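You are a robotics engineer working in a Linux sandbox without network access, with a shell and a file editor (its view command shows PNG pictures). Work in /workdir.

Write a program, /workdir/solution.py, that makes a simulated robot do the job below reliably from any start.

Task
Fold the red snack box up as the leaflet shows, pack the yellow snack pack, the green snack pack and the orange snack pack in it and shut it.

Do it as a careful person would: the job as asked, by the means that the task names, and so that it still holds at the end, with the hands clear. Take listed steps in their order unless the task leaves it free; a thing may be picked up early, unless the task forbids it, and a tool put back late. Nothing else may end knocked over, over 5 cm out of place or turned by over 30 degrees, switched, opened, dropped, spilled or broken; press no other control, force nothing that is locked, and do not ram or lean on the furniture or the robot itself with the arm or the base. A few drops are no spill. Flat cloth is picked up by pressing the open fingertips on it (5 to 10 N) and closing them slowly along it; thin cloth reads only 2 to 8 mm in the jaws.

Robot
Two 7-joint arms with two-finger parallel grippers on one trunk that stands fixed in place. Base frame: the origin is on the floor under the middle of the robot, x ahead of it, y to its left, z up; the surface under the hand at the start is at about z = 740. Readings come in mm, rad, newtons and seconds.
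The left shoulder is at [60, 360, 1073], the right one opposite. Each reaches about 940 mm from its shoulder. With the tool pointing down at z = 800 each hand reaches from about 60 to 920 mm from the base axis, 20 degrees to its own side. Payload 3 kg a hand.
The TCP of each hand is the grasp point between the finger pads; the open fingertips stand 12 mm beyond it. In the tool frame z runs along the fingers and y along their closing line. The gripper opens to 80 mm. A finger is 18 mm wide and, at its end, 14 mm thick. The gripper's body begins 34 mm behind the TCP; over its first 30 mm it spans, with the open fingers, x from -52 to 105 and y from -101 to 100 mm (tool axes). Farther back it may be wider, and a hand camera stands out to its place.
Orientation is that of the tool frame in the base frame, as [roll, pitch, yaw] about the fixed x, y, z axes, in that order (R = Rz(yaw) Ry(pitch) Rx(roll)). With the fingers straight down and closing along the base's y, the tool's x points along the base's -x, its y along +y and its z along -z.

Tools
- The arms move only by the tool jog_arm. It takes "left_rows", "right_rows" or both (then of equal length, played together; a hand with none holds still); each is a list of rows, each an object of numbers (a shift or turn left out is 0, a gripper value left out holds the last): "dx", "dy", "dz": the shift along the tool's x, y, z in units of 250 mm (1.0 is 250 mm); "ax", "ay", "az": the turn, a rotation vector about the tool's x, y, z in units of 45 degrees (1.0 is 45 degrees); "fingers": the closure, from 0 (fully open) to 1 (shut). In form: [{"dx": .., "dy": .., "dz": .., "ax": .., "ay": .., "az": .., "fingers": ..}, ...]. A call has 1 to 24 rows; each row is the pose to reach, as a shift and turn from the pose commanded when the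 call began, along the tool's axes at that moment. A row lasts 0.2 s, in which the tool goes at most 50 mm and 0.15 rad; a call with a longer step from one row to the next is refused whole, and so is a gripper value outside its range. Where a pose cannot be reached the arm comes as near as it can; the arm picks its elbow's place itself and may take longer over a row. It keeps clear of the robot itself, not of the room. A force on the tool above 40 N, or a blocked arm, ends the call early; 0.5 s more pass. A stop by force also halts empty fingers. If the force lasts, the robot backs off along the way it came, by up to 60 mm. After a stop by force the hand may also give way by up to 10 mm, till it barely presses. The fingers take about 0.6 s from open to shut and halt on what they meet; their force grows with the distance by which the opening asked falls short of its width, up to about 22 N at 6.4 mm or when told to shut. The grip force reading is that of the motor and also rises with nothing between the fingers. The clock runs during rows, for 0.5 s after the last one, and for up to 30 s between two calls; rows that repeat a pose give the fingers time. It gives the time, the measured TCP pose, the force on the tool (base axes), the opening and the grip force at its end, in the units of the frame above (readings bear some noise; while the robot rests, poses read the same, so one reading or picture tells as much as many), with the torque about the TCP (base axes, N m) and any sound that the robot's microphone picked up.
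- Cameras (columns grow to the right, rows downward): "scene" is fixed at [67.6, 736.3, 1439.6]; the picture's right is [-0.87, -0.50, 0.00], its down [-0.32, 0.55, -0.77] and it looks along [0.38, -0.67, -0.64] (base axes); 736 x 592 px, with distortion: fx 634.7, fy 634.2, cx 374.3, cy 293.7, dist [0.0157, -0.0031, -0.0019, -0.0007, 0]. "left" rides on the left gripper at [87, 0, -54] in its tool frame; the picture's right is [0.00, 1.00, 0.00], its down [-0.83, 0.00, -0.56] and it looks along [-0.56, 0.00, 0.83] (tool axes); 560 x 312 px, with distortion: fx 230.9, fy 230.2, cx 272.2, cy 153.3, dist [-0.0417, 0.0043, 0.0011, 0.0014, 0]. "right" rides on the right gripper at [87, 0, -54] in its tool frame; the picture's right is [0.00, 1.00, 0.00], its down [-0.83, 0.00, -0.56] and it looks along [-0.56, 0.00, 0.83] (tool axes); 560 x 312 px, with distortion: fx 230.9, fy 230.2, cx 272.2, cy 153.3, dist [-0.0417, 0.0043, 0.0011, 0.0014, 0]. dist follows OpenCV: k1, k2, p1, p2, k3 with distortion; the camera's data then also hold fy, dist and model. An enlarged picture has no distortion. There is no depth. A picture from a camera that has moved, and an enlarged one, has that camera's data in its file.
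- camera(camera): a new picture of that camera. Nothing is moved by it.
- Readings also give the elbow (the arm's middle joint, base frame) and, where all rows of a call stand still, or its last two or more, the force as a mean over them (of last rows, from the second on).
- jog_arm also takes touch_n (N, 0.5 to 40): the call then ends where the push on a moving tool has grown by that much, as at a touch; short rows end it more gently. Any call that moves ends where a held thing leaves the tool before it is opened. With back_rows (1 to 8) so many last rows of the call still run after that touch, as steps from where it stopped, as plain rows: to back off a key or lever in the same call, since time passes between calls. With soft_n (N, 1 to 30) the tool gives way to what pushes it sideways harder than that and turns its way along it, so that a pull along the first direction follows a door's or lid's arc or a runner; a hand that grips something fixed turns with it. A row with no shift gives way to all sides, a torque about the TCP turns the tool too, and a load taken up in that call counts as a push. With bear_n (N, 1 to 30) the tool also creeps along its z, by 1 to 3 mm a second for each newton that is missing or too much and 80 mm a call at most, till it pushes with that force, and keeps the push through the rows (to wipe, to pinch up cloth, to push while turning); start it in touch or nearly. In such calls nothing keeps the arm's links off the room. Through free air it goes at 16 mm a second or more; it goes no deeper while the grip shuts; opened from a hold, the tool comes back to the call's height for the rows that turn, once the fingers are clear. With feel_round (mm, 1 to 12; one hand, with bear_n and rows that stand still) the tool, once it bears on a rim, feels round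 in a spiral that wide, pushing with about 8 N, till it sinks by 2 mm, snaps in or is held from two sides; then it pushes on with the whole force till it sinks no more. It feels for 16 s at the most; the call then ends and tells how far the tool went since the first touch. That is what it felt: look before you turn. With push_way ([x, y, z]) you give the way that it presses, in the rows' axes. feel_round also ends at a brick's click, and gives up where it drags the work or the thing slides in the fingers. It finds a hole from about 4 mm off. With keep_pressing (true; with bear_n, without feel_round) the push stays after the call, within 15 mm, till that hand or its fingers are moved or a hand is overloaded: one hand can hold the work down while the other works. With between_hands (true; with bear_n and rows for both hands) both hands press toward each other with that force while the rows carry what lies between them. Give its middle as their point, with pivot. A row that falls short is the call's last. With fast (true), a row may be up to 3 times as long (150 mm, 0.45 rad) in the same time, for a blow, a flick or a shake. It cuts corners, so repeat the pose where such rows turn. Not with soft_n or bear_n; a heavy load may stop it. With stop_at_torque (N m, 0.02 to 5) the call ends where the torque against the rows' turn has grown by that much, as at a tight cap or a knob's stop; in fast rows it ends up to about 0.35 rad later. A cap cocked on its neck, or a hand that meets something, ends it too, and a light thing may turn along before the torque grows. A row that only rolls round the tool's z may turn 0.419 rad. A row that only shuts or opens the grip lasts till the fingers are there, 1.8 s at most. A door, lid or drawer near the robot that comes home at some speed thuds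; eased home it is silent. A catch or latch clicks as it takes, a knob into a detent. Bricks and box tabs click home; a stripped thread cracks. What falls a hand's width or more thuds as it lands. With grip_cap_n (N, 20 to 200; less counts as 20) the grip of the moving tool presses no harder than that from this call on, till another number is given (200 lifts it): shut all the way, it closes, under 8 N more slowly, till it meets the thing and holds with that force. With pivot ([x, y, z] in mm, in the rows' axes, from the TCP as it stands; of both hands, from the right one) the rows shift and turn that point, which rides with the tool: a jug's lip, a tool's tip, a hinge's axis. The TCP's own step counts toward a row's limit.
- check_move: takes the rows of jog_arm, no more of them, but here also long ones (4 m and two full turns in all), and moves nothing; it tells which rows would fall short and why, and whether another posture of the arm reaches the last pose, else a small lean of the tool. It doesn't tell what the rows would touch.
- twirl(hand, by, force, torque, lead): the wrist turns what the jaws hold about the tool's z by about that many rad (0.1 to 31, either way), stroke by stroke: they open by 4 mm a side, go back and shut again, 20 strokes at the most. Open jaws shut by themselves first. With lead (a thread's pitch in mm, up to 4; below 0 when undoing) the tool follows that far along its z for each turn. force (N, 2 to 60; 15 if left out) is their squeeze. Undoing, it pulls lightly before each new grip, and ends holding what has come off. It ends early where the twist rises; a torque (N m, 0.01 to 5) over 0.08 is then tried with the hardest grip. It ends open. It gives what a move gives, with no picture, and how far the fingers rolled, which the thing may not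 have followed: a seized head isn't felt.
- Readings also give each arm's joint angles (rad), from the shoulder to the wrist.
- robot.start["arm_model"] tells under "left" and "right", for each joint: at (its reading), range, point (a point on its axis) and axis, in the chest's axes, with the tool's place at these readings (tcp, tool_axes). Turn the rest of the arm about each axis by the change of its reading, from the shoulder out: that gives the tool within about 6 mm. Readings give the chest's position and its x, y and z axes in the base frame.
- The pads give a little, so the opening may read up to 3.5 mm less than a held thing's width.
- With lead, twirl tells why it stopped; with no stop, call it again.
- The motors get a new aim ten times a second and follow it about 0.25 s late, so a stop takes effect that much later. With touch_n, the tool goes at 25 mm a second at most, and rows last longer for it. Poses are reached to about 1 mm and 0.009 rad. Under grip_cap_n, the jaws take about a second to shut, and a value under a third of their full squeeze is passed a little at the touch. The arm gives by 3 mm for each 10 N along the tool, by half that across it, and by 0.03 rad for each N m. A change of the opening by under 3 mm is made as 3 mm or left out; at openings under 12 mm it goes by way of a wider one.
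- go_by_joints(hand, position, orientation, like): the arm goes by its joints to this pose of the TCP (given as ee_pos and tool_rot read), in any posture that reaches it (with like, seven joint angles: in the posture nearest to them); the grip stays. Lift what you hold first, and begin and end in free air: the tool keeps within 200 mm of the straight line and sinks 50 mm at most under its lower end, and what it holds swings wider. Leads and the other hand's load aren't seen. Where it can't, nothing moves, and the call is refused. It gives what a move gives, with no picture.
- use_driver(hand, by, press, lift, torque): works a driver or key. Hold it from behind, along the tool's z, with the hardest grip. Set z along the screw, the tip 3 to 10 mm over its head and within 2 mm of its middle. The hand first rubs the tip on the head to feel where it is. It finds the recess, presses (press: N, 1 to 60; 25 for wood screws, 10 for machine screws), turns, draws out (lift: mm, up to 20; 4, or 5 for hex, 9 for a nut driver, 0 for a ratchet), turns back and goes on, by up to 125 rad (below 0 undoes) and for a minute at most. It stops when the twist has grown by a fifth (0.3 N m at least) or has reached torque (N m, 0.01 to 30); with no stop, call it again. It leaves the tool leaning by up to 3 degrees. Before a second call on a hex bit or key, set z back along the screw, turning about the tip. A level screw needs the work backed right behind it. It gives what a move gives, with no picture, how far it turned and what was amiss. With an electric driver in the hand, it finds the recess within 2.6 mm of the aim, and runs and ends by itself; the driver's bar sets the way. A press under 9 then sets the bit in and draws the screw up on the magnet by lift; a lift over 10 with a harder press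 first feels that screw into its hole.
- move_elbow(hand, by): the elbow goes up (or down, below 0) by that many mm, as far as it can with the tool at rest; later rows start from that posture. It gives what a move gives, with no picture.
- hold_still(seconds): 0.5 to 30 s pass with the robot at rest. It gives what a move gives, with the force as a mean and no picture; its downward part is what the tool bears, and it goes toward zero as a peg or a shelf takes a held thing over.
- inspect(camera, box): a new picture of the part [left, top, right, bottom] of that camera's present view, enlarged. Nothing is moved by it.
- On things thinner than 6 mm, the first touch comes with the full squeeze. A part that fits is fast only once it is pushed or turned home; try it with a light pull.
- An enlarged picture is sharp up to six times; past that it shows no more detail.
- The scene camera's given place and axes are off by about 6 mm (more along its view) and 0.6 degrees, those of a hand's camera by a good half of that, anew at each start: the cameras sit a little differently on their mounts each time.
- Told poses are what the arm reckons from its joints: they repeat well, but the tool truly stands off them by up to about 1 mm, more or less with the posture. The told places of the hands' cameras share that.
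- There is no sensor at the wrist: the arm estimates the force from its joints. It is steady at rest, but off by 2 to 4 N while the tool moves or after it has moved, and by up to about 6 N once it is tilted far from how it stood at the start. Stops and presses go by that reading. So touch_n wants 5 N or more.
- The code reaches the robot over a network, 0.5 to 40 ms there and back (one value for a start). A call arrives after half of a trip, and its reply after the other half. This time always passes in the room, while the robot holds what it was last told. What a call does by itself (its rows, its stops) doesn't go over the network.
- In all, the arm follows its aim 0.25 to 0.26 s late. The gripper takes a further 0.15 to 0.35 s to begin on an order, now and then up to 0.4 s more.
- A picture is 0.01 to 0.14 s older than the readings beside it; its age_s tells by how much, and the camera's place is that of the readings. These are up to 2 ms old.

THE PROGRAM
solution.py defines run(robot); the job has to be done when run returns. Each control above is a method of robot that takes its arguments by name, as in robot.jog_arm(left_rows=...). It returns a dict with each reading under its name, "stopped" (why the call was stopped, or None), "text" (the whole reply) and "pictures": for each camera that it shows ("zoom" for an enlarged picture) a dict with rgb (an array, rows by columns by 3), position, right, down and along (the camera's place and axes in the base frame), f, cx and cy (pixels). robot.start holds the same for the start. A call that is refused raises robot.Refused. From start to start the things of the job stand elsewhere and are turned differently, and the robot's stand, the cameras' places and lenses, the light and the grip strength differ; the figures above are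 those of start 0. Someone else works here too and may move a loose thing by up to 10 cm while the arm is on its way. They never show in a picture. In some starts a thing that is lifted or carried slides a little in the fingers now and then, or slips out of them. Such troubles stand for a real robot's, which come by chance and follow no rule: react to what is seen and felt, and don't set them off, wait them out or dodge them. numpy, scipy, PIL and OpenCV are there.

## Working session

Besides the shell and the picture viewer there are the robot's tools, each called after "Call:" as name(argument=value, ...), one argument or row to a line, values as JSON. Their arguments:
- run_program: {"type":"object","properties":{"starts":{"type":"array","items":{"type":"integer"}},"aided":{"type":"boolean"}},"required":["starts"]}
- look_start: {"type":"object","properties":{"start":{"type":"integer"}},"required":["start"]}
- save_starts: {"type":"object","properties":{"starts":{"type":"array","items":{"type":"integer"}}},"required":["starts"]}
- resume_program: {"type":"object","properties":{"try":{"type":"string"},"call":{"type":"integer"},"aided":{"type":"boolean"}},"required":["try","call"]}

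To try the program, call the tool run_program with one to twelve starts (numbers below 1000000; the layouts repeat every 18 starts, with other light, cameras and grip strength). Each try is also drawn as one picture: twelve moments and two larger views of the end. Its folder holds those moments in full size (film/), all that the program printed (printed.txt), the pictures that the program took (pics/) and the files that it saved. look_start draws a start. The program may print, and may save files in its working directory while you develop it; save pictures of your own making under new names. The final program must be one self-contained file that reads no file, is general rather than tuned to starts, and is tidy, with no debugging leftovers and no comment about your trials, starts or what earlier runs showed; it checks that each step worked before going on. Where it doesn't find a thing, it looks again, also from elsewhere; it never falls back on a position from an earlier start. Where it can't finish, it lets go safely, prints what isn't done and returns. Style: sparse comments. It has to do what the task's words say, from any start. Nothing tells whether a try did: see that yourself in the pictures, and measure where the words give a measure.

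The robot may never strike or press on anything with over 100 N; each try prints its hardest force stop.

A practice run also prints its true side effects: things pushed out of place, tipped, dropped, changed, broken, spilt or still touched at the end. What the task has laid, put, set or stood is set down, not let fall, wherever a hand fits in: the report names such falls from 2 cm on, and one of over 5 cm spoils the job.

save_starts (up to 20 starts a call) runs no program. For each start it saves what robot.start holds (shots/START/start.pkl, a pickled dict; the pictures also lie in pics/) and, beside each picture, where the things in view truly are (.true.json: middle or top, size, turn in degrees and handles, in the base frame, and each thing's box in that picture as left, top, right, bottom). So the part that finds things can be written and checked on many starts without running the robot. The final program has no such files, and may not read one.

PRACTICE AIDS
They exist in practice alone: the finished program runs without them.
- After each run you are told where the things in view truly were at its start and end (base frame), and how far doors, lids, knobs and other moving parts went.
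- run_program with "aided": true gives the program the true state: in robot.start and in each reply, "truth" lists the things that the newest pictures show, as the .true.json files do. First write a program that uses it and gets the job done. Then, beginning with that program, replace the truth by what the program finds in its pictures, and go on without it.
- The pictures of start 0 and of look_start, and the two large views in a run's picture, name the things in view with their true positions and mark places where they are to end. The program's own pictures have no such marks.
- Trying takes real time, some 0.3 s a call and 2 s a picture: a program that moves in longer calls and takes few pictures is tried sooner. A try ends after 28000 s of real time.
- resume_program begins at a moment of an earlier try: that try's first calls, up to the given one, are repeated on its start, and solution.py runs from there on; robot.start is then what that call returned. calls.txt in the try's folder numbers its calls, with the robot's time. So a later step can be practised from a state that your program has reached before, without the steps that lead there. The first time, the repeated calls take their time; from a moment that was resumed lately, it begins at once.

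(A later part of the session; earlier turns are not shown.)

Call:
run_program(
  starts=[10,3,7,17],
  aided=true,
)

```text
start 10: the program ran to its end; ended at 952 s after 451 calls; force stops 0; side effects: none; picture: runs/103_start10/film.png
truly, at the start (base frame, mm): red snack box middle [436.0, 162.0, 753.0], turned 0.0 degrees; yellow snack pack middle [573.0, -101.0, 762.0], turned -5.0 degrees; red snack box inside top [436.0, 164.0, 755.0], turned 0.0 degrees; green snack pack middle [437.0, -131.0, 762.0], turned -92.0 degrees; orange snack pack middle [312.0, -127.0, 762.0], turned -155.0 degrees; red snack box right back ear middle [547.0, 278.0, 753.0], turned to 0.0 degrees (shut 90.0, open 0.0); red snack box right side middle [548.0, 162.0, 753.0], turned to 0.0 degrees (shut 90.0, open 0.0); red snack box back wall middle [436.0, 278.0, 753.0], turned to -0.0 degrees (shut 90.0, open 0.0); order box board middle [436.0, 169.0, 746.0], turned -90.0 degrees; red snack box right lid wing middle [538.0, 393.0, 753.0], turned to 0.0 degrees (shut 90.0, open 0.0); order box leaflet middle [776.0, 84.0, 873.0], turned -94.0 degrees; red snack box right front ear middle [548.0, 45.0, 753.0], turned to -0.0 degrees (shut 90.0, open 0.0); red snack box lid middle [436.0, 389.0, 753.0], turned to 0.0 degrees (shut 90.0, open 0.0); red snack box front wall middle [437.0, 46.0, 753.0], turned to -0.0 degrees (shut 90.0, open 0.0); red snack box wall top middle [437.0, 18.0, 753.0], turned to -0.0 degrees (shut 90.0, open 0.0); red snack box left back ear middle [325.0, 278.0, 753.0], turned to 0.0 degrees (shut 90.0, open 0.0)
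truly, at the end (base frame, mm): red snack box middle [441.0, -82.0, 753.0], turned -1.0 degrees; red snack box inside top [441.0, -80.0, 755.0], turned -1.0 degrees; red snack box wall top middle [439.0, -170.0, 803.0], turned to 84.6 degrees (shut 90.0, open 0.0); red snack box front wall middle [439.0, -173.0, 778.0], turned to 89.4 degrees (shut 90.0, open 0.0); red snack box inner wall middle [439.0, -166.0, 779.0], turned to 94.5 degrees (shut 90.0, open 0.0); red snack box lid flap middle [440.0, -162.0, 776.0], turned to 85.3 degrees (shut 90.0, open 0.0); red snack box lid middle [441.0, -75.0, 799.0], turned to 94.4 degrees (shut 90.0, open 0.0); red snack box right side middle [527.0, -83.0, 778.0], turned to 90.4 degrees (shut 90.0, open 0.0); red snack box right lid wing middle [521.0, -78.0, 780.0], turned to 94.0 degrees (shut 90.0, open 0.0); red snack box left side middle [355.0, -80.0, 778.0], turned to 91.4 degrees (shut 90.0, open 0.0); red snack box left lid wing middle [359.0, -76.0, 780.0], turned to 91.9 degrees (shut 90.0, open 0.0); order box board middle [437.0, 169.0, 746.0], turned -90.0 degrees; red snack box back wall middle [442.0, 11.0, 778.0], turned to 87.7 degrees (shut 90.0, open 0.0); red snack box left back ear middle [384.0, 8.0, 777.0], turned to 89.5 degrees (shut 90.0, open 0.0)
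truly, parts that move: red snack box right back ear turns from 90 (shut) to 0 (open) degrees: 0 at the start, -59.6 to 152.5 on the way, 89.5 at the end; red snack box right side turns from 90 (shut) to 0 (open) degrees: 0 at the start, 0 to 155 on the way, 90.4 at the end; red snack box back wall turns from 90 (shut) to 0 (open) degrees: -0 at the start, -0.5 to 90.5 on the way, 87.7 at the end; red snack box right lid wing turns from 90 (shut) to 0 (open) degrees: 0 at the start, 0 to 162.2 on the way, 94 at the end; red snack box right front ear turns from 90 (shut) to 0 (open) degrees: -0 at the start, -52.5 to 153.6 on the way, 89.6 at the end; red snack box lid turns from 90 (shut) to 0 (open) degrees: 0 at the start, -1.9 to 94.4 on the way, 94.4 at the end; red snack box front wall turns from 90 (shut) to 0 (open) degrees: -0 at the start, -0 to 90.5 on the way, 89.4 at the end; red snack box wall top turns from 90 (shut) to 0 (open) degrees: -0 at the start, -0.1 to 98.6 on the way, 84.6 at the end
end t=952 box 441,-82,753 y-1 t0 nS=91 fS=90 nFE=90 fFE=90 FW=89 WT=85 IW=94 LID=94 nW=92 fW=94 FL=85 bw~88

start 3: the program ran to its end; ended at 952 s after 453 calls; force stops 0; side effects: none; picture: runs/103_start3/film.png
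truly, at the start (base frame, mm): red snack box middle [432.0, 202.0, 753.0], turned 0.0 degrees; yellow snack pack middle [563.0, -95.0, 762.0], turned -63.0 degrees; red snack box inside top [432.0, 203.0, 755.0], turned 0.0 degrees; green snack pack middle [431.0, -92.0, 762.0], turned -92.0 degrees; orange snack pack middle [294.0, -81.0, 762.0], turned -100.0 degrees; red snack box right back ear middle [543.0, 317.0, 753.0], turned to 0.0 degrees (shut 90.0, open 0.0); red snack box right side middle [543.0, 201.0, 753.0], turned to 0.0 degrees (shut 90.0, open 0.0); red snack box right lid wing middle [533.0, 432.0, 753.0], turned to 0.0 degrees (shut 90.0, open 0.0); red snack box back wall middle [432.0, 318.0, 753.0], turned to -0.0 degrees (shut 90.0, open 0.0); order box board middle [432.0, 208.0, 746.0], turned -90.0 degrees; red snack box lid middle [432.0, 429.0, 753.0], turned to 0.0 degrees (shut 90.0, open 0.0); order box leaflet middle [800.0, 113.0, 873.0], turned -72.0 degrees; red snack box right front ear middle [542.0, 84.0, 753.0], turned to -0.0 degrees (shut 90.0, open 0.0); red snack box left back ear middle [321.0, 318.0, 753.0], turned to 0.0 degrees (shut 90.0, open 0.0); red snack box front wall middle [431.0, 85.0, 753.0], turned to -0.0 degrees (shut 90.0, open 0.0); red snack box lid flap middle [432.0, 535.0, 753.0], turned to 0.0 degrees (shut 90.0, open 0.0)
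truly, at the end (base frame, mm): red snack box middle [440.0, -57.0, 753.0], turned 0.0 degrees; red snack box inside top [440.0, -55.0, 755.0], turned 0.0 degrees; red snack box wall top middle [439.0, -146.0, 803.0], turned to 85.0 degrees (shut 90.0, open 0.0); red snack box front wall middle [439.0, -149.0, 778.0], turned to 89.4 degrees (shut 90.0, open 0.0); red snack box inner wall middle [439.0, -142.0, 779.0], turned to 94.2 degrees (shut 90.0, open 0.0); red snack box lid flap middle [439.0, -137.0, 776.0], turned to 85.2 degrees (shut 90.0, open 0.0); red snack box lid middle [440.0, -50.0, 799.0], turned to 94.5 degrees (shut 90.0, open 0.0); red snack box right side middle [526.0, -58.0, 778.0], turned to 90.4 degrees (shut 90.0, open 0.0); red snack box left side middle [354.0, -57.0, 778.0], turned to 91.4 degrees (shut 90.0, open 0.0); red snack box right lid wing middle [520.0, -53.0, 780.0], turned to 95.1 degrees (shut 90.0, open 0.0); red snack box left lid wing middle [358.0, -52.0, 780.0], turned to 92.1 degrees (shut 90.0, open 0.0); order box board middle [432.0, 208.0, 746.0], turned -90.0 degrees
truly, parts that move: red snack box right back ear turns from 90 (shut) to 0 (open) degrees: 0 at the start, -59.7 to 153.4 on the way, 89.5 at the end; red snack box right side turns from 90 (shut) to 0 (open) degrees: 0 at the start, 0 to 155 on the way, 90.4 at the end; red snack box right lid wing turns from 90 (shut) to 0 (open) degrees: 0 at the start, 0 to 164.2 on the way, 95.1 at the end; red snack box back wall turns from 90 (shut) to 0 (open) degrees: -0 at the start, -0.4 to 90.5 on the way, 87.6 at the end; red snack box lid turns from 90 (shut) to 0 (open) degrees: 0 at the start, -3.3 to 94.5 on the way, 94.5 at the end; red snack box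 right front ear turns from 90 (shut) to 0 (open) degrees: -0 at the start, -52.4 to 153.3 on the way, 89.6 at the end; red snack box left back ear turns from 90 (shut) to 0 (open) degrees: 0 at the start, -70.5 to 154.8 on the way, 89.7 at the end; red snack box front wall turns from 90 (shut) to 0 (open) degrees: -0 at the start, -0 to 90.5 on the way, 89.4 at the end
end t=952 box 440,-57,753 y0 t0 nS=91 fS=90 nFE=90 fFE=90 FW=89 WT=85 IW=94 LID=94 nW=92 fW=95 FL=85 bw~88

start 7: the program ran to its end; ended at 943 s after 446 calls; force stops 0; side effects: none; picture: runs/103_start7/film.png
truly, at the start (base frame, mm): red snack box middle [445.0, 163.0, 753.0], turned 0.0 degrees; yellow snack pack middle [530.0, -130.0, 762.0], turned -87.0 degrees; red snack box inside top [445.0, 165.0, 755.0], turned 0.0 degrees; green snack pack middle [626.0, -151.0, 758.0], turned -90.0 degrees; orange snack pack middle [452.0, -127.0, 762.0], turned -100.0 degrees; red snack box right side middle [556.0, 163.0, 753.0], turned to 0.0 degrees (shut 90.0, open 0.0); red snack box right back ear middle [556.0, 279.0, 753.0], turned to 0.0 degrees (shut 90.0, open 0.0); order box board middle [445.0, 170.0, 746.0], turned -90.0 degrees; red snack box back wall middle [445.0, 280.0, 753.0], turned to -0.0 degrees (shut 90.0, open 0.0); red snack box inner wall middle [445.0, -8.0, 753.0], turned to 0.0 degrees (shut 90.0, open 0.0); red snack box right front ear middle [556.0, 46.0, 753.0], turned to -0.0 degrees (shut 90.0, open 0.0); order box leaflet middle [789.0, 134.0, 873.0], turned -96.0 degrees; red snack box front wall middle [445.0, 47.0, 753.0], turned to -0.0 degrees (shut 90.0, open 0.0); red snack box wall top middle [445.0, 19.0, 753.0], turned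 to 0.0 degrees (shut 90.0, open 0.0); red snack box right lid wing middle [546.0, 394.0, 753.0], turned to 0.0 degrees (shut 90.0, open 0.0); red snack box left side middle [334.0, 163.0, 753.0], turned to 0.0 degrees (shut 90.0, open 0.0)
truly, at the end (base frame, mm): red snack box middle [453.0, -80.0, 753.0], turned -1.0 degrees; red snack box inside top [453.0, -78.0, 755.0], turned -1.0 degrees; red snack box wall top middle [452.0, -168.0, 803.0], turned to 84.4 degrees (shut 90.0, open 0.0); red snack box front wall middle [452.0, -172.0, 778.0], turned to 89.4 degrees (shut 90.0, open 0.0); red snack box inner wall middle [452.0, -164.0, 779.0], turned to 94.7 degrees (shut 90.0, open 0.0); red snack box left front ear middle [396.0, -168.0, 777.0], turned to 89.6 degrees (shut 90.0, open 0.0); red snack box lid flap middle [452.0, -160.0, 776.0], turned to 85.2 degrees (shut 90.0, open 0.0); red snack box lid middle [454.0, -73.0, 799.0], turned to 94.6 degrees (shut 90.0, open 0.0); red snack box left side middle [368.0, -79.0, 778.0], turned to 91.4 degrees (shut 90.0, open 0.0); red snack box left lid wing middle [372.0, -74.0, 780.0], turned to 92.3 degrees (shut 90.0, open 0.0); red snack box right side middle [540.0, -81.0, 778.0], turned to 90.3 degrees (shut 90.0, open 0.0); red snack box right lid wing middle [534.0, -76.0, 780.0], turned to 93.3 degrees (shut 90.0, open 0.0); order box board middle [445.0, 170.0, 746.0], turned -90.0 degrees; red snack box back wall middle [455.0, 13.0, 778.0], turned to 87.6 degrees (shut 90.0, open 0.0)
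truly, parts that move: red snack box right side turns from 90 (shut) to 0 (open) degrees: 0 at the start, 0 to 154.9 on the way, 90.3 at the end; red snack box right back ear turns from 90 (shut) to 0 (open) degrees: 0 at the start, -59.4 to 152.9 on the way, 89.5 at the end; red snack box back wall turns from 90 (shut) to 0 (open) degrees: -0 at the start, -0.6 to 90.5 on the way, 87.6 at the end; red snack box inner wall turns from 90 (shut) to 0 (open) degrees: 0 at the start, -0.6 to 102.2 on the way, 94.7 at the end; red snack box right front ear turns from 90 (shut) to 0 (open) degrees: -0 at the start, -52.4 to 153.1 on the way, 89.6 at the end; red snack box front wall turns from 90 (shut) to 0 (open) degrees: -0 at the start, -1.7 to 90.5 on the way, 89.4 at the end; red snack box wall top turns from 90 (shut) to 0 (open) degrees: 0 at the start, -0.1 to 98.4 on the way, 84.4 at the end; red snack box right lid wing turns from 90 (shut) to 0 (open) degrees: 0 at the start, 0 to 160.6 on the way, 93.3 at the end
end t=943 box 453,-80,753 y-1 t0 nS=91 fS=90 nFE=90 fFE=90 FW=89 WT=84 IW=95 LID=95 nW=92 fW=93 FL=85 bw~88

start 17: the program ran to its end; ended at 978 s after 461 calls; force stops 0; side effects: none; picture: runs/103_start17/film.png
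truly, at the start (base frame, mm): red snack box middle [512.0, 243.0, 753.0], turned -2.0 degrees; yellow snack pack middle [623.0, -132.0, 762.0], turned -87.0 degrees; red snack box inside top [512.0, 244.0, 755.0], turned -2.0 degrees; green snack pack middle [554.0, -160.0, 762.0], turned 80.0 degrees; orange snack pack middle [459.0, -28.0, 762.0], turned -144.0 degrees; red snack box back wall middle [516.0, 359.0, 753.0], turned to -0.0 degrees (shut 90.0, open 0.0); red snack box inner wall middle [506.0, 71.0, 753.0], turned to 0.0 degrees (shut 90.0, open 0.0); red snack box left back ear middle [406.0, 362.0, 753.0], turned to 0.0 degrees (shut 90.0, open 0.0); red snack box left side middle [401.0, 246.0, 753.0], turned to 0.0 degrees (shut 90.0, open 0.0); red snack box right back ear middle [627.0, 354.0, 753.0], turned to 0.0 degrees (shut 90.0, open 0.0); red snack box wall top middle [507.0, 98.0, 753.0], turned to -0.0 degrees (shut 90.0, open 0.0); red snack box right side middle [623.0, 239.0, 753.0], turned to 0.0 degrees (shut 90.0, open 0.0); red snack box right front ear middle [619.0, 121.0, 753.0], turned to -0.0 degrees (shut 90.0, open 0.0); red snack box lid middle [520.0, 470.0, 753.0], turned to -0.0 degrees (shut 90.0, open 0.0); order box board middle [539.0, 168.0, 746.0], turned -90.0 degrees; red snack box front wall middle [508.0, 126.0, 753.0], turned to -0.0 degrees (shut 90.0, open 0.0)
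truly, at the end (base frame, mm): red snack box middle [466.0, -79.0, 753.0], turned -2.0 degrees; red snack box inside top [466.0, -78.0, 755.0], turned -2.0 degrees; red snack box wall top middle [464.0, -168.0, 803.0], turned to 85.5 degrees (shut 90.0, open 0.0); red snack box front wall middle [464.0, -171.0, 778.0], turned to 89.4 degrees (shut 90.0, open 0.0); red snack box inner wall middle [464.0, -164.0, 779.0], turned to 93.7 degrees (shut 90.0, open 0.0); red snack box left front ear middle [407.0, -166.0, 778.0], turned to 89.6 degrees (shut 90.0, open 0.0); red snack box lid flap middle [464.0, -160.0, 776.0], turned to 85.5 degrees (shut 90.0, open 0.0); red snack box lid middle [466.0, -73.0, 799.0], turned to 94.3 degrees (shut 90.0, open 0.0); red snack box left side middle [380.0, -77.0, 778.0], turned to 91.0 degrees (shut 90.0, open 0.0); red snack box left lid wing middle [385.0, -73.0, 780.0], turned to 90.9 degrees (shut 90.0, open 0.0); red snack box right side middle [553.0, -82.0, 778.0], turned to 90.4 degrees (shut 90.0, open 0.0); red snack box right lid wing middle [547.0, -78.0, 780.0], turned to 95.0 degrees (shut 90.0, open 0.0); red snack box back wall middle [469.0, 13.0, 778.0], turned to 87.9 degrees (shut 90.0, open 0.0); order box board middle [540.0, 168.0, 746.0], turned -90.0 degrees
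truly, parts that move: red snack box back wall turns from 90 (shut) to 0 (open) degrees: -0 at the start, -0.8 to 90.5 on the way, 87.9 at the end; red snack box inner wall turns from 90 (shut) to 0 (open) degrees: 0 at the start, -0.5 to 100.3 on the way, 93.7 at the end; red snack box left back ear turns from 90 (shut) to 0 (open) degrees: 0 at the start, -68.1 to 153.6 on the way, 89.5 at the end; red snack box left side turns from 90 (shut) to 0 (open) degrees: 0 at the start, 0 to 157.7 on the way, 91 at the end; red snack box right back ear turns from 90 (shut) to 0 (open) degrees: 0 at the start, -59.6 to 152.5 on the way, 89.5 at the end; red snack box wall top turns from 90 (shut) to 0 (open) degrees: -0 at the start, -0.1 to 98.7 on the way, 85.5 at the end; red snack box right side turns from 90 (shut) to 0 (open) degrees: 0 at the start, 0 to 155 on the way, 90.4 at the end; red snack box right front ear turns from 90 (shut) to 0 (open) degrees: -0 at the start, -52.2 to 153 on the way, 89.6 at the end
end t=978 box 466,-79,753 y-2 t0 nS=91 fS=90 nFE=90 fFE=90 FW=89 WT=86 IW=94 LID=94 nW=91 fW=95 FL=86 bw~88
```

```bash
cd /workdir/dev && for r in 10 3 7 17; do echo $r $(grep -A1 "^in z0" ../runs/103_start$r/log.txt | grep -v "^--" | sed -E 's/^in z0=\S+ t=\S+ \[ *\S+ +\S+ +([-0-9.]+) *\] F(\[[^]]*\]).*/z\1 F\2/; s/^(up|52).* t[0-9]+ //' | tr -s ' '); done
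```

```text
10 z-3.4 F[-8. -0.3 1.5] nS=46 z1.3 F[ 8.1 -0.6 -1. ] fS=51 z0.6 F[ -2.2 -11. 3.4] FW=17 WT=52 IW=13 z-4.1 F[-9.9 -0.6 2.3] nW=43 z1.4 F[ 8.7 0.3 -2.2] fW=51 z0.3 F[-0.7 15.2 -1.6] FL=53
3 z-3. F[-5.5 -0.2 0.7] nS=46 z0.6 F[ 9. 1.6 -1.4] fS=52 z0.5 F[-0.8 -8.1 1.4] FW=18 WT=49 IW=14 z-3.4 F[-7.3 1. -0.8] nW=43 z1.1 F[12.2 3.7 -0.1] fW=50 z0.6 F[ 2.7 14.3 -0.8] FL=54
7 z-3.9 F[-5.5 -1.3 1.2] nS=48 z0.7 F[ 6.9 0.9 -2.9] fS=52 z0.6 F[-0.2 -8.5 3.2] FW=18 WT=50 IW=14 z-3.4 F[-6.7 -1.2 2.2] nW=45 z1. F[10.8 0.7 -2.9] fW=49 z0.8 F[ 0.4 15.2 0. ] FL=54
17 z-3.4 F[-3.8 -0.7 -0.3] nS=46 z0.3 F[10. 1.5 -2.2] fS=52 z1.3 F[ 0.7 -8.8 2.8] FW=19 WT=48 IW=14 z-4.1 F[-5.8 -1.7 -1.2] nW=42 z1. F[10.4 1.2 -2.6] fW=52 z0.1 F[-1. 8.9 -1.5] FL=51
```

```bash
cd /workdir/dev && python3 fin.py && cp ../solution.py old/final7.py && wc ../solution.py && grep -n "#\|print\|open(" ../solution.py | cut -c1-150; python3 -m pyflakes ../solution.py 2>&1 | head
```

```text
unused: []
undefined: []
1344 lines; 0 over 120; 0 over 130; semicolons: []
 1343  7725 57411 ../solution.py
160:                # Any stop by force ends the push of the hand that holds the card down.
240:# ---------------------------------------------------------------- seeing
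256:# name: (parent, a point on the hinge, the way from the hinge, outline when flat)
267:# Panels that there are two of, as they lie at the far end.
432:    # Fill in the print, then drop the fringes of edges between other colours, and what is too large.
519:        # The slot in the base is a brown line, too.
526:# ---------------------------------------------------------------- folding
596:    # Friction lifts the edge; it stays high enough for the finger to get under it.
615:        # This edge overhangs the board.
685:        # As with the sides, friction lifts the edge till it stays high enough to get under.
704:    # The pinch jerks the card sideways, so the hand that holds it down only hovers from here on.
707:        # Rocking takes the tabs' weight off the base.
770:# ---------------------------------------------------------------- packing
773:# The tray's walls, thickened by the slant of the fingers; the back is open between the ears.
841:# ---------------------------------------------------------------- shutting
887:    # Tipping the tray raises the lid's end to where the jaws can take it in.
901:def lay_open(b, F, start):
990:# ---------------------------------------------------------------- the job
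996:# distance, yaw and lean of the hands' looks at the box
999:# the same for the flat blank and for the packs, each after the v that is looked at
1032:        # Till the survey is made, a free height takes up the camera's error.
1076:                print(f"{what}: {why}")
1210:                # It has stayed low: a pack may have come to lie in the way.
1228:                # It may lie on top of the others.
1268:        self.repeat("lay the lid open", lambda: lay_open(self.b, self.F, raised(self.box)),
1337:        print(f"Stopped: {why}. Not done: {', '.join(name for name, _ in steps)}.")
1343:        print(f"The hands are not parked: {why}")
python3.13: No module named pyflakes
```

Call:
run_program(
  starts=[131,132,133,134,135,136],
)

```text
start 131: the program ran to its end; ended at 949 s after 435 calls; force stops 0; side effects: none; picture: runs/104_start131/film.png
truly, at the start (base frame, mm): red snack box middle [636.0, 154.0, 753.0], turned 0.0 degrees; yellow snack pack middle [758.0, -195.0, 762.0], turned 14.0 degrees; red snack box inside top [636.0, 155.0, 755.0], turned 0.0 degrees; green snack pack middle [720.0, -81.0, 762.0], turned 11.0 degrees; orange snack pack middle [479.0, -182.0, 762.0], turned -67.0 degrees; red snack box back wall middle [637.0, 270.0, 753.0], turned to -0.0 degrees (shut 90.0, open 0.0); red snack box inner wall middle [635.0, -18.0, 753.0], turned to 0.0 degrees (shut 90.0, open 0.0); red snack box right back ear middle [748.0, 268.0, 753.0], turned to 0.0 degrees (shut 90.0, open 0.0); red snack box left back ear middle [526.0, 270.0, 753.0], turned to 0.0 degrees (shut 90.0, open 0.0); red snack box lid middle [638.0, 381.0, 753.0], turned to 0.0 degrees (shut 90.0, open 0.0); order box board middle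 [636.0, 160.0, 746.0], turned -90.0 degrees; red snack box wall top middle [635.0, 9.0, 753.0], turned to -0.0 degrees (shut 90.0, open 0.0); red snack box right side middle [747.0, 153.0, 753.0], turned to 0.0 degrees (shut 90.0, open 0.0); red snack box left side middle [525.0, 155.0, 753.0], turned to 0.0 degrees (shut 90.0, open 0.0); red snack box right lid wing middle [739.0, 383.0, 753.0], turned to 0.0 degrees (shut 90.0, open 0.0); red snack box left lid wing middle [537.0, 385.0, 753.0], turned to 0.0 degrees (shut 90.0, open 0.0)
truly, at the end (base frame, mm): red snack box inside top [569.0, -77.0, 755.0], turned 0.0 degrees; red snack box wall top middle [568.0, -167.0, 803.0], turned to 85.7 degrees (shut 90.0, open 0.0); red snack box front wall middle [568.0, -170.0, 778.0], turned to 89.4 degrees (shut 90.0, open 0.0); red snack box inner wall middle [568.0, -163.0, 779.0], turned to 93.4 degrees (shut 90.0, open 0.0); red snack box lid flap middle [568.0, -159.0, 776.0], turned to 85.6 degrees (shut 90.0, open 0.0); red snack box left side middle [483.0, -78.0, 778.0], turned to 91.4 degrees (shut 90.0, open 0.0); red snack box left lid wing middle [487.0, -74.0, 780.0], turned to 91.0 degrees (shut 90.0, open 0.0); red snack box lid middle [569.0, -72.0, 799.0], turned to 94.3 degrees (shut 90.0, open 0.0); red snack box right side middle [655.0, -79.0, 778.0], turned to 90.2 degrees (shut 90.0, open 0.0)
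truly, parts that move: red snack box back wall turns from 90 (shut) to 0 (open) degrees: -0 at the start, -0.4 to 90.5 on the way, 87.9 at the end; red snack box inner wall turns from 90 (shut) to 0 (open) degrees: 0 at the start, -0.5 to 99.9 on the way, 93.4 at the end; red snack box right back ear turns from 90 (shut) to 0 (open) degrees: 0 at the start, -58.7 to 153 on the way, 89.5 at the end; red snack box left back ear turns from 90 (shut) to 0 (open) degrees: 0 at the start, -69.5 to 153.6 on the way, 89.5 at the end; red snack box lid turns from 90 (shut) to 0 (open) degrees: 0 at the start, -3.1 to 94.3 on the way, 94.3 at the end; red snack box wall top turns from 90 (shut) to 0 (open) degrees: -0 at the start, -0.1 to 98.6 on the way, 85.7 at the end; red snack box right side turns from 90 (shut) to 0 (open) degrees: 0 at the start, 0 to 154.7 on the way, 90.2 at the end; red snack box left side turns from 90 (shut) to 0 (open) degrees: 0 at the start, 0 to 158.1 on the way, 91.4 at the end

start 132: the program ran to its end; ended at 899 s after 425 calls; force stops 0; side effects: none; picture: runs/104_start132/film.png
truly, at the start (base frame, mm): red snack box middle [538.0, 97.0, 753.0], turned 0.0 degrees; yellow snack pack middle [701.0, -179.0, 762.0], turned -23.0 degrees; red snack box inside top [538.0, 99.0, 755.0], turned 0.0 degrees; green snack pack middle [539.0, -196.0, 762.0], turned -92.0 degrees; orange snack pack middle [438.0, -204.0, 762.0], turned 179.0 degrees; red snack box inner wall middle [539.0, -75.0, 753.0], turned to 0.0 degrees (shut 90.0, open 0.0); red snack box wall top middle [538.0, -47.0, 753.0], turned to -0.0 degrees (shut 90.0, open 0.0); red snack box right back ear middle [649.0, 213.0, 753.0], turned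 to 0.0 degrees (shut 90.0, open 0.0); red snack box right side middle [649.0, 97.0, 753.0], turned to 0.0 degrees (shut 90.0, open 0.0); red snack box back wall middle [538.0, 213.0, 753.0], turned to -0.0 degrees (shut 90.0, open 0.0); order box board middle [538.0, 104.0, 746.0], turned -90.0 degrees; red snack box front wall middle [538.0, -19.0, 753.0], turned to -0.0 degrees (shut 90.0, open 0.0); red snack box left front ear middle [427.0, -21.0, 753.0], turned to -0.0 degrees (shut 90.0, open 0.0); order box leaflet middle [839.0, 162.0, 873.0], turned -91.0 degrees; red snack box right lid wing middle [638.0, 328.0, 753.0], turned to 0.0 degrees (shut 90.0, open 0.0); red snack box lid middle [537.0, 324.0, 753.0], turned to 0.0 degrees (shut 90.0, open 0.0)
truly, at the end (base frame, mm): red snack box middle [472.0, -79.0, 753.0], turned -1.0 degrees; red snack box inside top [472.0, -78.0, 755.0], turned -1.0 degrees; red snack box wall top middle [470.0, -168.0, 803.0], turned to 85.4 degrees (shut 90.0, open 0.0); red snack box front wall middle [470.0, -171.0, 778.0], turned to 89.4 degrees (shut 90.0, open 0.0); red snack box inner wall middle [470.0, -164.0, 779.0], turned to 93.7 degrees (shut 90.0, open 0.0); red snack box lid flap middle [470.0, -160.0, 776.0], turned to 85.2 degrees (shut 90.0, open 0.0); red snack box lid middle [472.0, -72.0, 799.0], turned to 94.6 degrees (shut 90.0, open 0.0); red snack box left side middle [386.0, -78.0, 778.0], turned to 91.4 degrees (shut 90.0, open 0.0); red snack box left lid wing middle [390.0, -74.0, 780.0], turned to 91.0 degrees (shut 90.0, open 0.0); red snack box right side middle [558.0, -81.0, 778.0], turned to 90.2 degrees (shut 90.0, open 0.0); red snack box right lid wing middle [553.0, -76.0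, 780.0], turned to 94.1 degrees (shut 90.0, open 0.0); red snack box back wall middle [473.0, 13.0, 778.0], turned to 87.6 degrees (shut 90.0, open 0.0)
truly, parts that move: red snack box inner wall turns from 90 (shut) to 0 (open) degrees: 0 at the start, -0.6 to 107.8 on the way, 93.7 at the end; red snack box wall top turns from 90 (shut) to 0 (open) degrees: -0 at the start, -0.1 to 98.6 on the way, 85.4 at the end; red snack box right back ear turns from 90 (shut) to 0 (open) degrees: 0 at the start, -59 to 152.9 on the way, 89.5 at the end; red snack box right side turns from 90 (shut) to 0 (open) degrees: 0 at the start, 0 to 154.8 on the way, 90.2 at the end; red snack box back wall turns from 90 (shut) to 0 (open) degrees: -0 at the start, -1.1 to 90.5 on the way, 87.6 at the end; red snack box front wall turns from 90 (shut) to 0 (open) degrees: -0 at the start, -0 to 90.5 on the way, 89.4 at the end; red snack box left front ear turns from 90 (shut) to 0 (open) degrees: -0 at the start, -71.3 to 154.4 on the way, 89.6 at the end; red snack box right lid wing turns from 90 (shut) to 0 (open) degrees: 0 at the start, 0 to 162.6 on the way, 94.1 at the end

start 133: the program ran to its end; ended at 931 s after 440 calls; force stops 0; side effects: none; picture: runs/104_start133/film.png
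truly, at the start (base frame, mm): red snack box middle [445.0, 163.0, 753.0], turned 0.0 degrees; yellow snack pack middle [530.0, -130.0, 762.0], turned -87.0 degrees; red snack box inside top [445.0, 165.0, 755.0], turned 0.0 degrees; green snack pack middle [626.0, -151.0, 758.0], turned -90.0 degrees; orange snack pack middle [452.0, -127.0, 762.0], turned -100.0 degrees; red snack box right back ear middle [556.0, 279.0, 753.0], turned to 0.0 degrees (shut 90.0, open 0.0); red snack box right side middle [556.0, 164.0, 753.0], turned to 0.0 degrees (shut 90.0, open 0.0); red snack box back wall middle [445.0, 280.0, 753.0], turned to -0.0 degrees (shut 90.0, open 0.0); order box board middle [445.0, 170.0, 746.0], turned -90.0 degrees; red snack box right lid wing middle [546.0, 394.0, 753.0], turned to 0.0 degrees (shut 90.0, open 0.0); order box leaflet middle [789.0, 135.0, 873.0], turned -96.0 degrees; red snack box right front ear middle [556.0, 46.0, 753.0], turned to -0.0 degrees (shut 90.0, open 0.0); red snack box lid middle [445.0, 391.0, 753.0], turned to 0.0 degrees (shut 90.0, open 0.0); red snack box front wall middle [445.0, 47.0, 753.0], turned to -0.0 degrees (shut 90.0, open 0.0); red snack box left back ear middle [334.0, 279.0, 753.0], turned to 0.0 degrees (shut 90.0, open 0.0); red snack box left side middle [334.0, 163.0, 753.0], turned to 0.0 degrees (shut 90.0, open 0.0)
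truly, at the end (base frame, mm): red snack box inside top [449.0, -77.0, 755.0], turned 0.0 degrees; red snack box wall top middle [449.0, -168.0, 803.0], turned to 84.9 degrees (shut 90.0, open 0.0); red snack box front wall middle [449.0, -171.0, 778.0], turned to 89.4 degrees (shut 90.0, open 0.0); red snack box inner wall middle [449.0, -164.0, 779.0], turned to 94.2 degrees (shut 90.0, open 0.0); red snack box lid flap middle [449.0, -159.0, 778.0], turned to 86.5 degrees (shut 90.0, open 0.0); red snack box lid middle [449.0, -73.0, 800.0], turned to 93.4 degrees (shut 90.0, open 0.0); red snack box left side middle [363.0, -79.0, 778.0], turned to 91.3 degrees (shut 90.0, open 0.0); red snack box left lid wing middle [367.0, -75.0, 781.0], turned to 89.8 degrees (shut 90.0, open 0.0); red snack box right side middle [536.0, -79.0, 778.0], turned to 90.6 degrees (shut 90.0, open 0.0); order box board middle [445.0, 170.0, 746.0], turned -90.0 degrees; red snack box back wall middle [450.0, 13.0, 778.0], turned to 88.1 degrees (shut 90.0, open 0.0)
truly, parts that move: red snack box right back ear turns from 90 (shut) to 0 (open) degrees: 0 at the start, -60.6 to 152.8 on the way, 89.5 at the end; red snack box right side turns from 90 (shut) to 0 (open) degrees: 0 at the start, 0 to 155.3 on the way, 90.6 at the end; red snack box back wall turns from 90 (shut) to 0 (open) degrees: -0 at the start, -1 to 90.5 on the way, 88.1 at the end; red snack box right lid wing turns from 90 (shut) to 0 (open) degrees: 0 at the start, 0 to 166.7 on the way, 96.4 at the end; red snack box right front ear turns from 90 (shut) to 0 (open) degrees: -0 at the start, -53 to 154.3 on the way, 89.6 at the end; red snack box lid turns from 90 (shut) to 0 (open) degrees: 0 at the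 start, -3.4 to 93.4 on the way, 93.4 at the end; red snack box front wall turns from 90 (shut) to 0 (open) degrees: -0 at the start, -0.1 to 90.5 on the way, 89.4 at the end; red snack box left back ear turns from 90 (shut) to 0 (open) degrees: 0 at the start, -70.7 to 153.1 on the way, 89.5 at the end

start 134: the program ran to its end; ended at 968 s after 459 calls; force stops 1, the hardest at 40 N; side effects: none; picture: runs/104_start134/film.png
truly, at the start (base frame, mm): red snack box middle [486.0, 159.0, 753.0], turned 0.0 degrees; yellow snack pack middle [577.0, -191.0, 762.0], turned 99.0 degrees; red snack box inside top [486.0, 161.0, 755.0], turned 0.0 degrees; green snack pack middle [487.0, -134.0, 762.0], turned -92.0 degrees; orange snack pack middle [386.0, -69.0, 762.0], turned -175.0 degrees; red snack box right back ear middle [597.0, 275.0, 753.0], turned to 0.0 degrees (shut 90.0, open 0.0); red snack box right side middle [597.0, 159.0, 753.0], turned to 0.0 degrees (shut 90.0, open 0.0); red snack box back wall middle [486.0, 275.0, 753.0], turned to -0.0 degrees (shut 90.0, open 0.0); order box board middle [486.0, 166.0, 746.0], turned -90.0 degrees; red snack box right lid wing middle [587.0, 390.0, 753.0], turned to 0.0 degrees (shut 90.0, open 0.0); red snack box right front ear middle [597.0, 42.0, 753.0], turned to -0.0 degrees (shut 90.0, open 0.0); red snack box lid middle [486.0, 386.0, 753.0], turned to 0.0 degrees (shut 90.0, open 0.0); red snack box front wall middle [486.0, 43.0, 753.0], turned to -0.0 degrees (shut 90.0, open 0.0); order box leaflet middle [856.0, 69.0, 873.0], turned -98.0 degrees; red snack box left back ear middle [375.0, 275.0, 753.0], turned to 0.0 degrees (shut 90.0, open 0.0); red snack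 box left side middle [375.0, 159.0, 753.0], turned to 0.0 degrees (shut 90.0, open 0.0)
truly, at the end (base frame, mm): red snack box inside top [418.0, -79.0, 755.0], turned -1.0 degrees; red snack box wall top middle [416.0, -169.0, 803.0], turned to 84.8 degrees (shut 90.0, open 0.0); red snack box front wall middle [416.0, -173.0, 778.0], turned to 89.4 degrees (shut 90.0, open 0.0); red snack box inner wall middle [416.0, -165.0, 779.0], turned to 94.4 degrees (shut 90.0, open 0.0); red snack box lid middle [418.0, -74.0, 799.0], turned to 93.7 degrees (shut 90.0, open 0.0); red snack box right side middle [505.0, -83.0, 778.0], turned to 90.1 degrees (shut 90.0, open 0.0); red snack box right lid wing middle [499.0, -79.0, 780.0], turned to 93.9 degrees (shut 90.0, open 0.0); red snack box left side middle [332.0, -79.0, 778.0], turned to 91.4 degrees (shut 90.0, open 0.0); red snack box left lid wing middle [337.0, -75.0, 780.0], turned to 90.7 degrees (shut 90.0, open 0.0); order box board middle [487.0, 166.0, 746.0], turned -90.0 degrees; red snack box back wall middle [421.0, 11.0, 778.0], turned to 88.4 degrees (shut 90.0, open 0.0)
truly, parts that move: red snack box right back ear turns from 90 (shut) to 0 (open) degrees: 0 at the start, -58.6 to 153.6 on the way, 89.5 at the end; red snack box right side turns from 90 (shut) to 0 (open) degrees: 0 at the start, 0 to 154.7 on the way, 90.1 at the end; red snack box back wall turns from 90 (shut) to 0 (open) degrees: -0 at the start, -0.4 to 90.5 on the way, 88.4 at the end; red snack box right lid wing turns from 90 (shut) to 0 (open) degrees: 0 at the start, 0 to 162.1 on the way, 93.9 at the end; red snack box right front ear turns from 90 (shut) to 0 (open) degrees: -0 at the start, -52.2 to 153.9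 on the way, 89.6 at the end; red snack box lid turns from 90 (shut) to 0 (open) degrees: 0 at the start, -1.7 to 93.7 on the way, 93.7 at the end; red snack box front wall turns from 90 (shut) to 0 (open) degrees: -0 at the start, -0.1 to 90.5 on the way, 89.4 at the end; red snack box left back ear turns from 90 (shut) to 0 (open) degrees: 0 at the start, -70.6 to 153.8 on the way, 89.6 at the end

start 135: the program ran to its end; ended at 922 s after 443 calls; force stops 0; side effects: none; picture: runs/104_start135/film.png
truly, at the start (base frame, mm): red snack box middle [445.0, 163.0, 753.0], turned 0.0 degrees; yellow snack pack middle [611.0, -149.0, 762.0], turned 39.0 degrees; red snack box inside top [445.0, 165.0, 755.0], turned 0.0 degrees; green snack pack middle [496.0, -148.0, 762.0], turned 81.0 degrees; orange snack pack middle [318.0, -174.0, 762.0], turned -69.0 degrees; order box leaflet middle [748.0, 200.0, 873.0], turned -82.0 degrees; red snack box right side middle [556.0, 163.0, 753.0], turned to 0.0 degrees (shut 90.0, open 0.0); red snack box right back ear middle [556.0, 279.0, 753.0], turned to 0.0 degrees (shut 90.0, open 0.0); red snack box inner wall middle [445.0, -8.0, 753.0], turned to 0.0 degrees (shut 90.0, open 0.0); red snack box wall top middle [445.0, 19.0, 753.0], turned to -0.0 degrees (shut 90.0, open 0.0); red snack box right front ear middle [556.0, 46.0, 753.0], turned to -0.0 degrees (shut 90.0, open 0.0); red snack box back wall middle [445.0, 280.0, 753.0], turned to -0.0 degrees (shut 90.0, open 0.0); order box board middle [445.0, 170.0, 746.0], turned -90.0 degrees; red snack box front wall middle [445.0, 47.0, 753.0], turned to -0.0 degrees (shut 90.0, open 0.0); red snack box right lid wing middle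 [546.0, 394.0, 753.0], turned to 0.0 degrees (shut 90.0, open 0.0); red snack box left front ear middle [334.0, 46.0, 753.0], turned to -0.0 degrees (shut 90.0, open 0.0)
truly, at the end (base frame, mm): red snack box middle [457.0, -79.0, 753.0], turned -1.0 degrees; red snack box inside top [457.0, -77.0, 755.0], turned -1.0 degrees; red snack box wall top middle [455.0, -168.0, 803.0], turned to 84.5 degrees (shut 90.0, open 0.0); red snack box front wall middle [455.0, -171.0, 778.0], turned to 89.4 degrees (shut 90.0, open 0.0); red snack box inner wall middle [455.0, -164.0, 779.0], turned to 94.6 degrees (shut 90.0, open 0.0); red snack box lid flap middle [456.0, -159.0, 776.0], turned to 85.2 degrees (shut 90.0, open 0.0); red snack box lid middle [457.0, -72.0, 799.0], turned to 94.6 degrees (shut 90.0, open 0.0); red snack box left side middle [371.0, -78.0, 778.0], turned to 91.4 degrees (shut 90.0, open 0.0); red snack box left lid wing middle [375.0, -73.0, 780.0], turned to 89.8 degrees (shut 90.0, open 0.0); red snack box right side middle [543.0, -81.0, 778.0], turned to 90.4 degrees (shut 90.0, open 0.0); order box board middle [445.0, 170.0, 746.0], turned -90.0 degrees; red snack box back wall middle [459.0, 13.0, 778.0], turned to 87.6 degrees (shut 90.0, open 0.0)
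truly, parts that move: red snack box right side turns from 90 (shut) to 0 (open) degrees: 0 at the start, 0 to 155.1 on the way, 90.4 at the end; red snack box right back ear turns from 90 (shut) to 0 (open) degrees: 0 at the start, -60.1 to 152 on the way, 89.5 at the end; red snack box inner wall turns from 90 (shut) to 0 (open) degrees: 0 at the start, -0.9 to 101.7 on the way, 94.6 at the end; red snack box wall top turns from 90 (shut) to 0 (open) degrees: -0 at the start, -0.1 to 98.4 on the way, 84.5 at the end; red snack box right front ear turns from 90 (shut) to 0 (open) degrees: -0 at the start, -52.8 to 154.1 on the way, 89.6 at the end; red snack box back wall turns from 90 (shut) to 0 (open) degrees: -0 at the start, -0.8 to 90.5 on the way, 87.6 at the end; red snack box front wall turns from 90 (shut) to 0 (open) degrees: -0 at the start, -0 to 90.5 on the way, 89.4 at the end; red snack box right lid wing turns from 90 (shut) to 0 (open) degrees: 0 at the start, 0 to 166.4 on the way, 95.5 at the end

start 136: the program ran to its end; ended at 962 s after 451 calls; force stops 0; side effects: none; picture: runs/104_start136/film.png
truly, at the start (base frame, mm): red snack box middle [437.0, 162.0, 753.0], turned 0.0 degrees; yellow snack pack middle [573.0, -101.0, 762.0], turned -5.0 degrees; red snack box inside top [437.0, 164.0, 755.0], turned 0.0 degrees; green snack pack middle [437.0, -131.0, 762.0], turned -92.0 degrees; orange snack pack middle [312.0, -127.0, 762.0], turned -155.0 degrees; red snack box right back ear middle [548.0, 278.0, 753.0], turned to 0.0 degrees (shut 90.0, open 0.0); red snack box right side middle [548.0, 162.0, 753.0], turned to 0.0 degrees (shut 90.0, open 0.0); order box leaflet middle [776.0, 84.0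, 873.0], turned -94.0 degrees; red snack box right lid wing middle [538.0, 392.0, 753.0], turned to 0.0 degrees (shut 90.0, open 0.0); red snack box back wall middle [437.0, 278.0, 753.0], turned to -0.0 degrees (shut 90.0, open 0.0); red snack box right front ear middle [548.0, 44.0, 753.0], turned to -0.0 degrees (shut 90.0, open 0.0); red snack box inner wall middle [437.0, -10.0, 753.0], turned to 0.0 degrees (shut 90.0, open 0.0); order box board middle [437.0, 169.0, 746.0], turned -90.0 degrees; red snack box lid middle [437.0, 389.0, 753.0], turned to 0.0 degrees (shut 90.0, open 0.0); red snack box wall top middle [437.0, 18.0, 753.0], turned to -0.0 degrees (shut 90.0, open 0.0); red snack box front wall middle [437.0, 46.0, 753.0], turned to -0.0 degrees (shut 90.0, open 0.0)
truly, at the end (base frame, mm): red snack box inside top [445.0, -78.0, 755.0], turned -1.0 degrees; red snack box wall top middle [443.0, -168.0, 803.0], turned to 85.0 degrees (shut 90.0, open 0.0); red snack box front wall middle [443.0, -172.0, 778.0], turned to 89.4 degrees (shut 90.0, open 0.0); red snack box inner wall middle [443.0, -164.0, 779.0], turned to 94.1 degrees (shut 90.0, open 0.0); red snack box lid flap middle [443.0, -160.0, 778.0], turned to 86.1 degrees (shut 90.0, open 0.0); red snack box lid middle [445.0, -73.0, 800.0], turned to 93.7 degrees (shut 90.0, open 0.0); red snack box right side middle [531.0, -81.0, 778.0], turned to 90.5 degrees (shut 90.0, open 0.0); red snack box left side middle [359.0, -78.0, 778.0], turned to 91.4 degrees (shut 90.0, open 0.0); red snack box left lid wing middle [363.0, -74.0, 781.0], turned to 92.3 degrees (shut 90.0, open 0.0); order box board middle [437.0, 169.0, 746.0], turned -90.0 degrees; red snack box back wall middle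 [446.0, 13.0, 778.0], turned to 87.7 degrees (shut 90.0, open 0.0)
truly, parts that move: red snack box right back ear turns from 90 (shut) to 0 (open) degrees: 0 at the start, -60.2 to 153 on the way, 89.5 at the end; red snack box right side turns from 90 (shut) to 0 (open) degrees: 0 at the start, 0 to 155.2 on the way, 90.5 at the end; red snack box right lid wing turns from 90 (shut) to 0 (open) degrees: 0 at the start, 0 to 165.9 on the way, 95.9 at the end; red snack box back wall turns from 90 (shut) to 0 (open) degrees: -0 at the start, -0.6 to 90.5 on the way, 87.7 at the end; red snack box right front ear turns from 90 (shut) to 0 (open) degrees: -0 at the start, -52.5 to 153.7 on the way, 89.6 at the end; red snack box inner wall turns from 90 (shut) to 0 (open) degrees: 0 at the start, -0.6 to 101.2 on the way, 94.1 at the end; red snack box lid turns from 90 (shut) to 0 (open) degrees: 0 at the start, -3.2 to 93.7 on the way, 93.7 at the end; red snack box wall top turns from 90 (shut) to 0 (open) degrees: -0 at the start, -0.1 to 98.7 on the way, 85 at the end
```

```bash
cd /workdir/runs; cat > /tmp/ends.py <<'E'
import sys,glob,cv2,numpy as np
rows=[]
for d in sorted(glob.glob('/workdir/runs/%s_*'%sys.argv[1])):
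    f=sorted(glob.glob(d+'/pics/*_left.png'))[-2:]
    im=np.hstack([cv2.resize(cv2.imread(x),None,fx=.8,fy=.8,interpolation=cv2.INTER_AREA) for x in f]); cv2.putText(im,d[-3:],(5,22),0,.8,(255,255,255),2); rows.append(im)
if len(rows)%2: rows.append(rows[0]*0)
cv2.imwrite('/tmp/m.png',np.vstack([np.hstack(rows[i:i+2]) for i in range(0,len(rows),2)]))
E
python3 /tmp/ends.py 104; cat 104_*/printed.txt; grep -n -i -B3 -A2 "stop" 104_start134/calls.txt | cut -c1-160 | head -20
```

```text
(no output)
```

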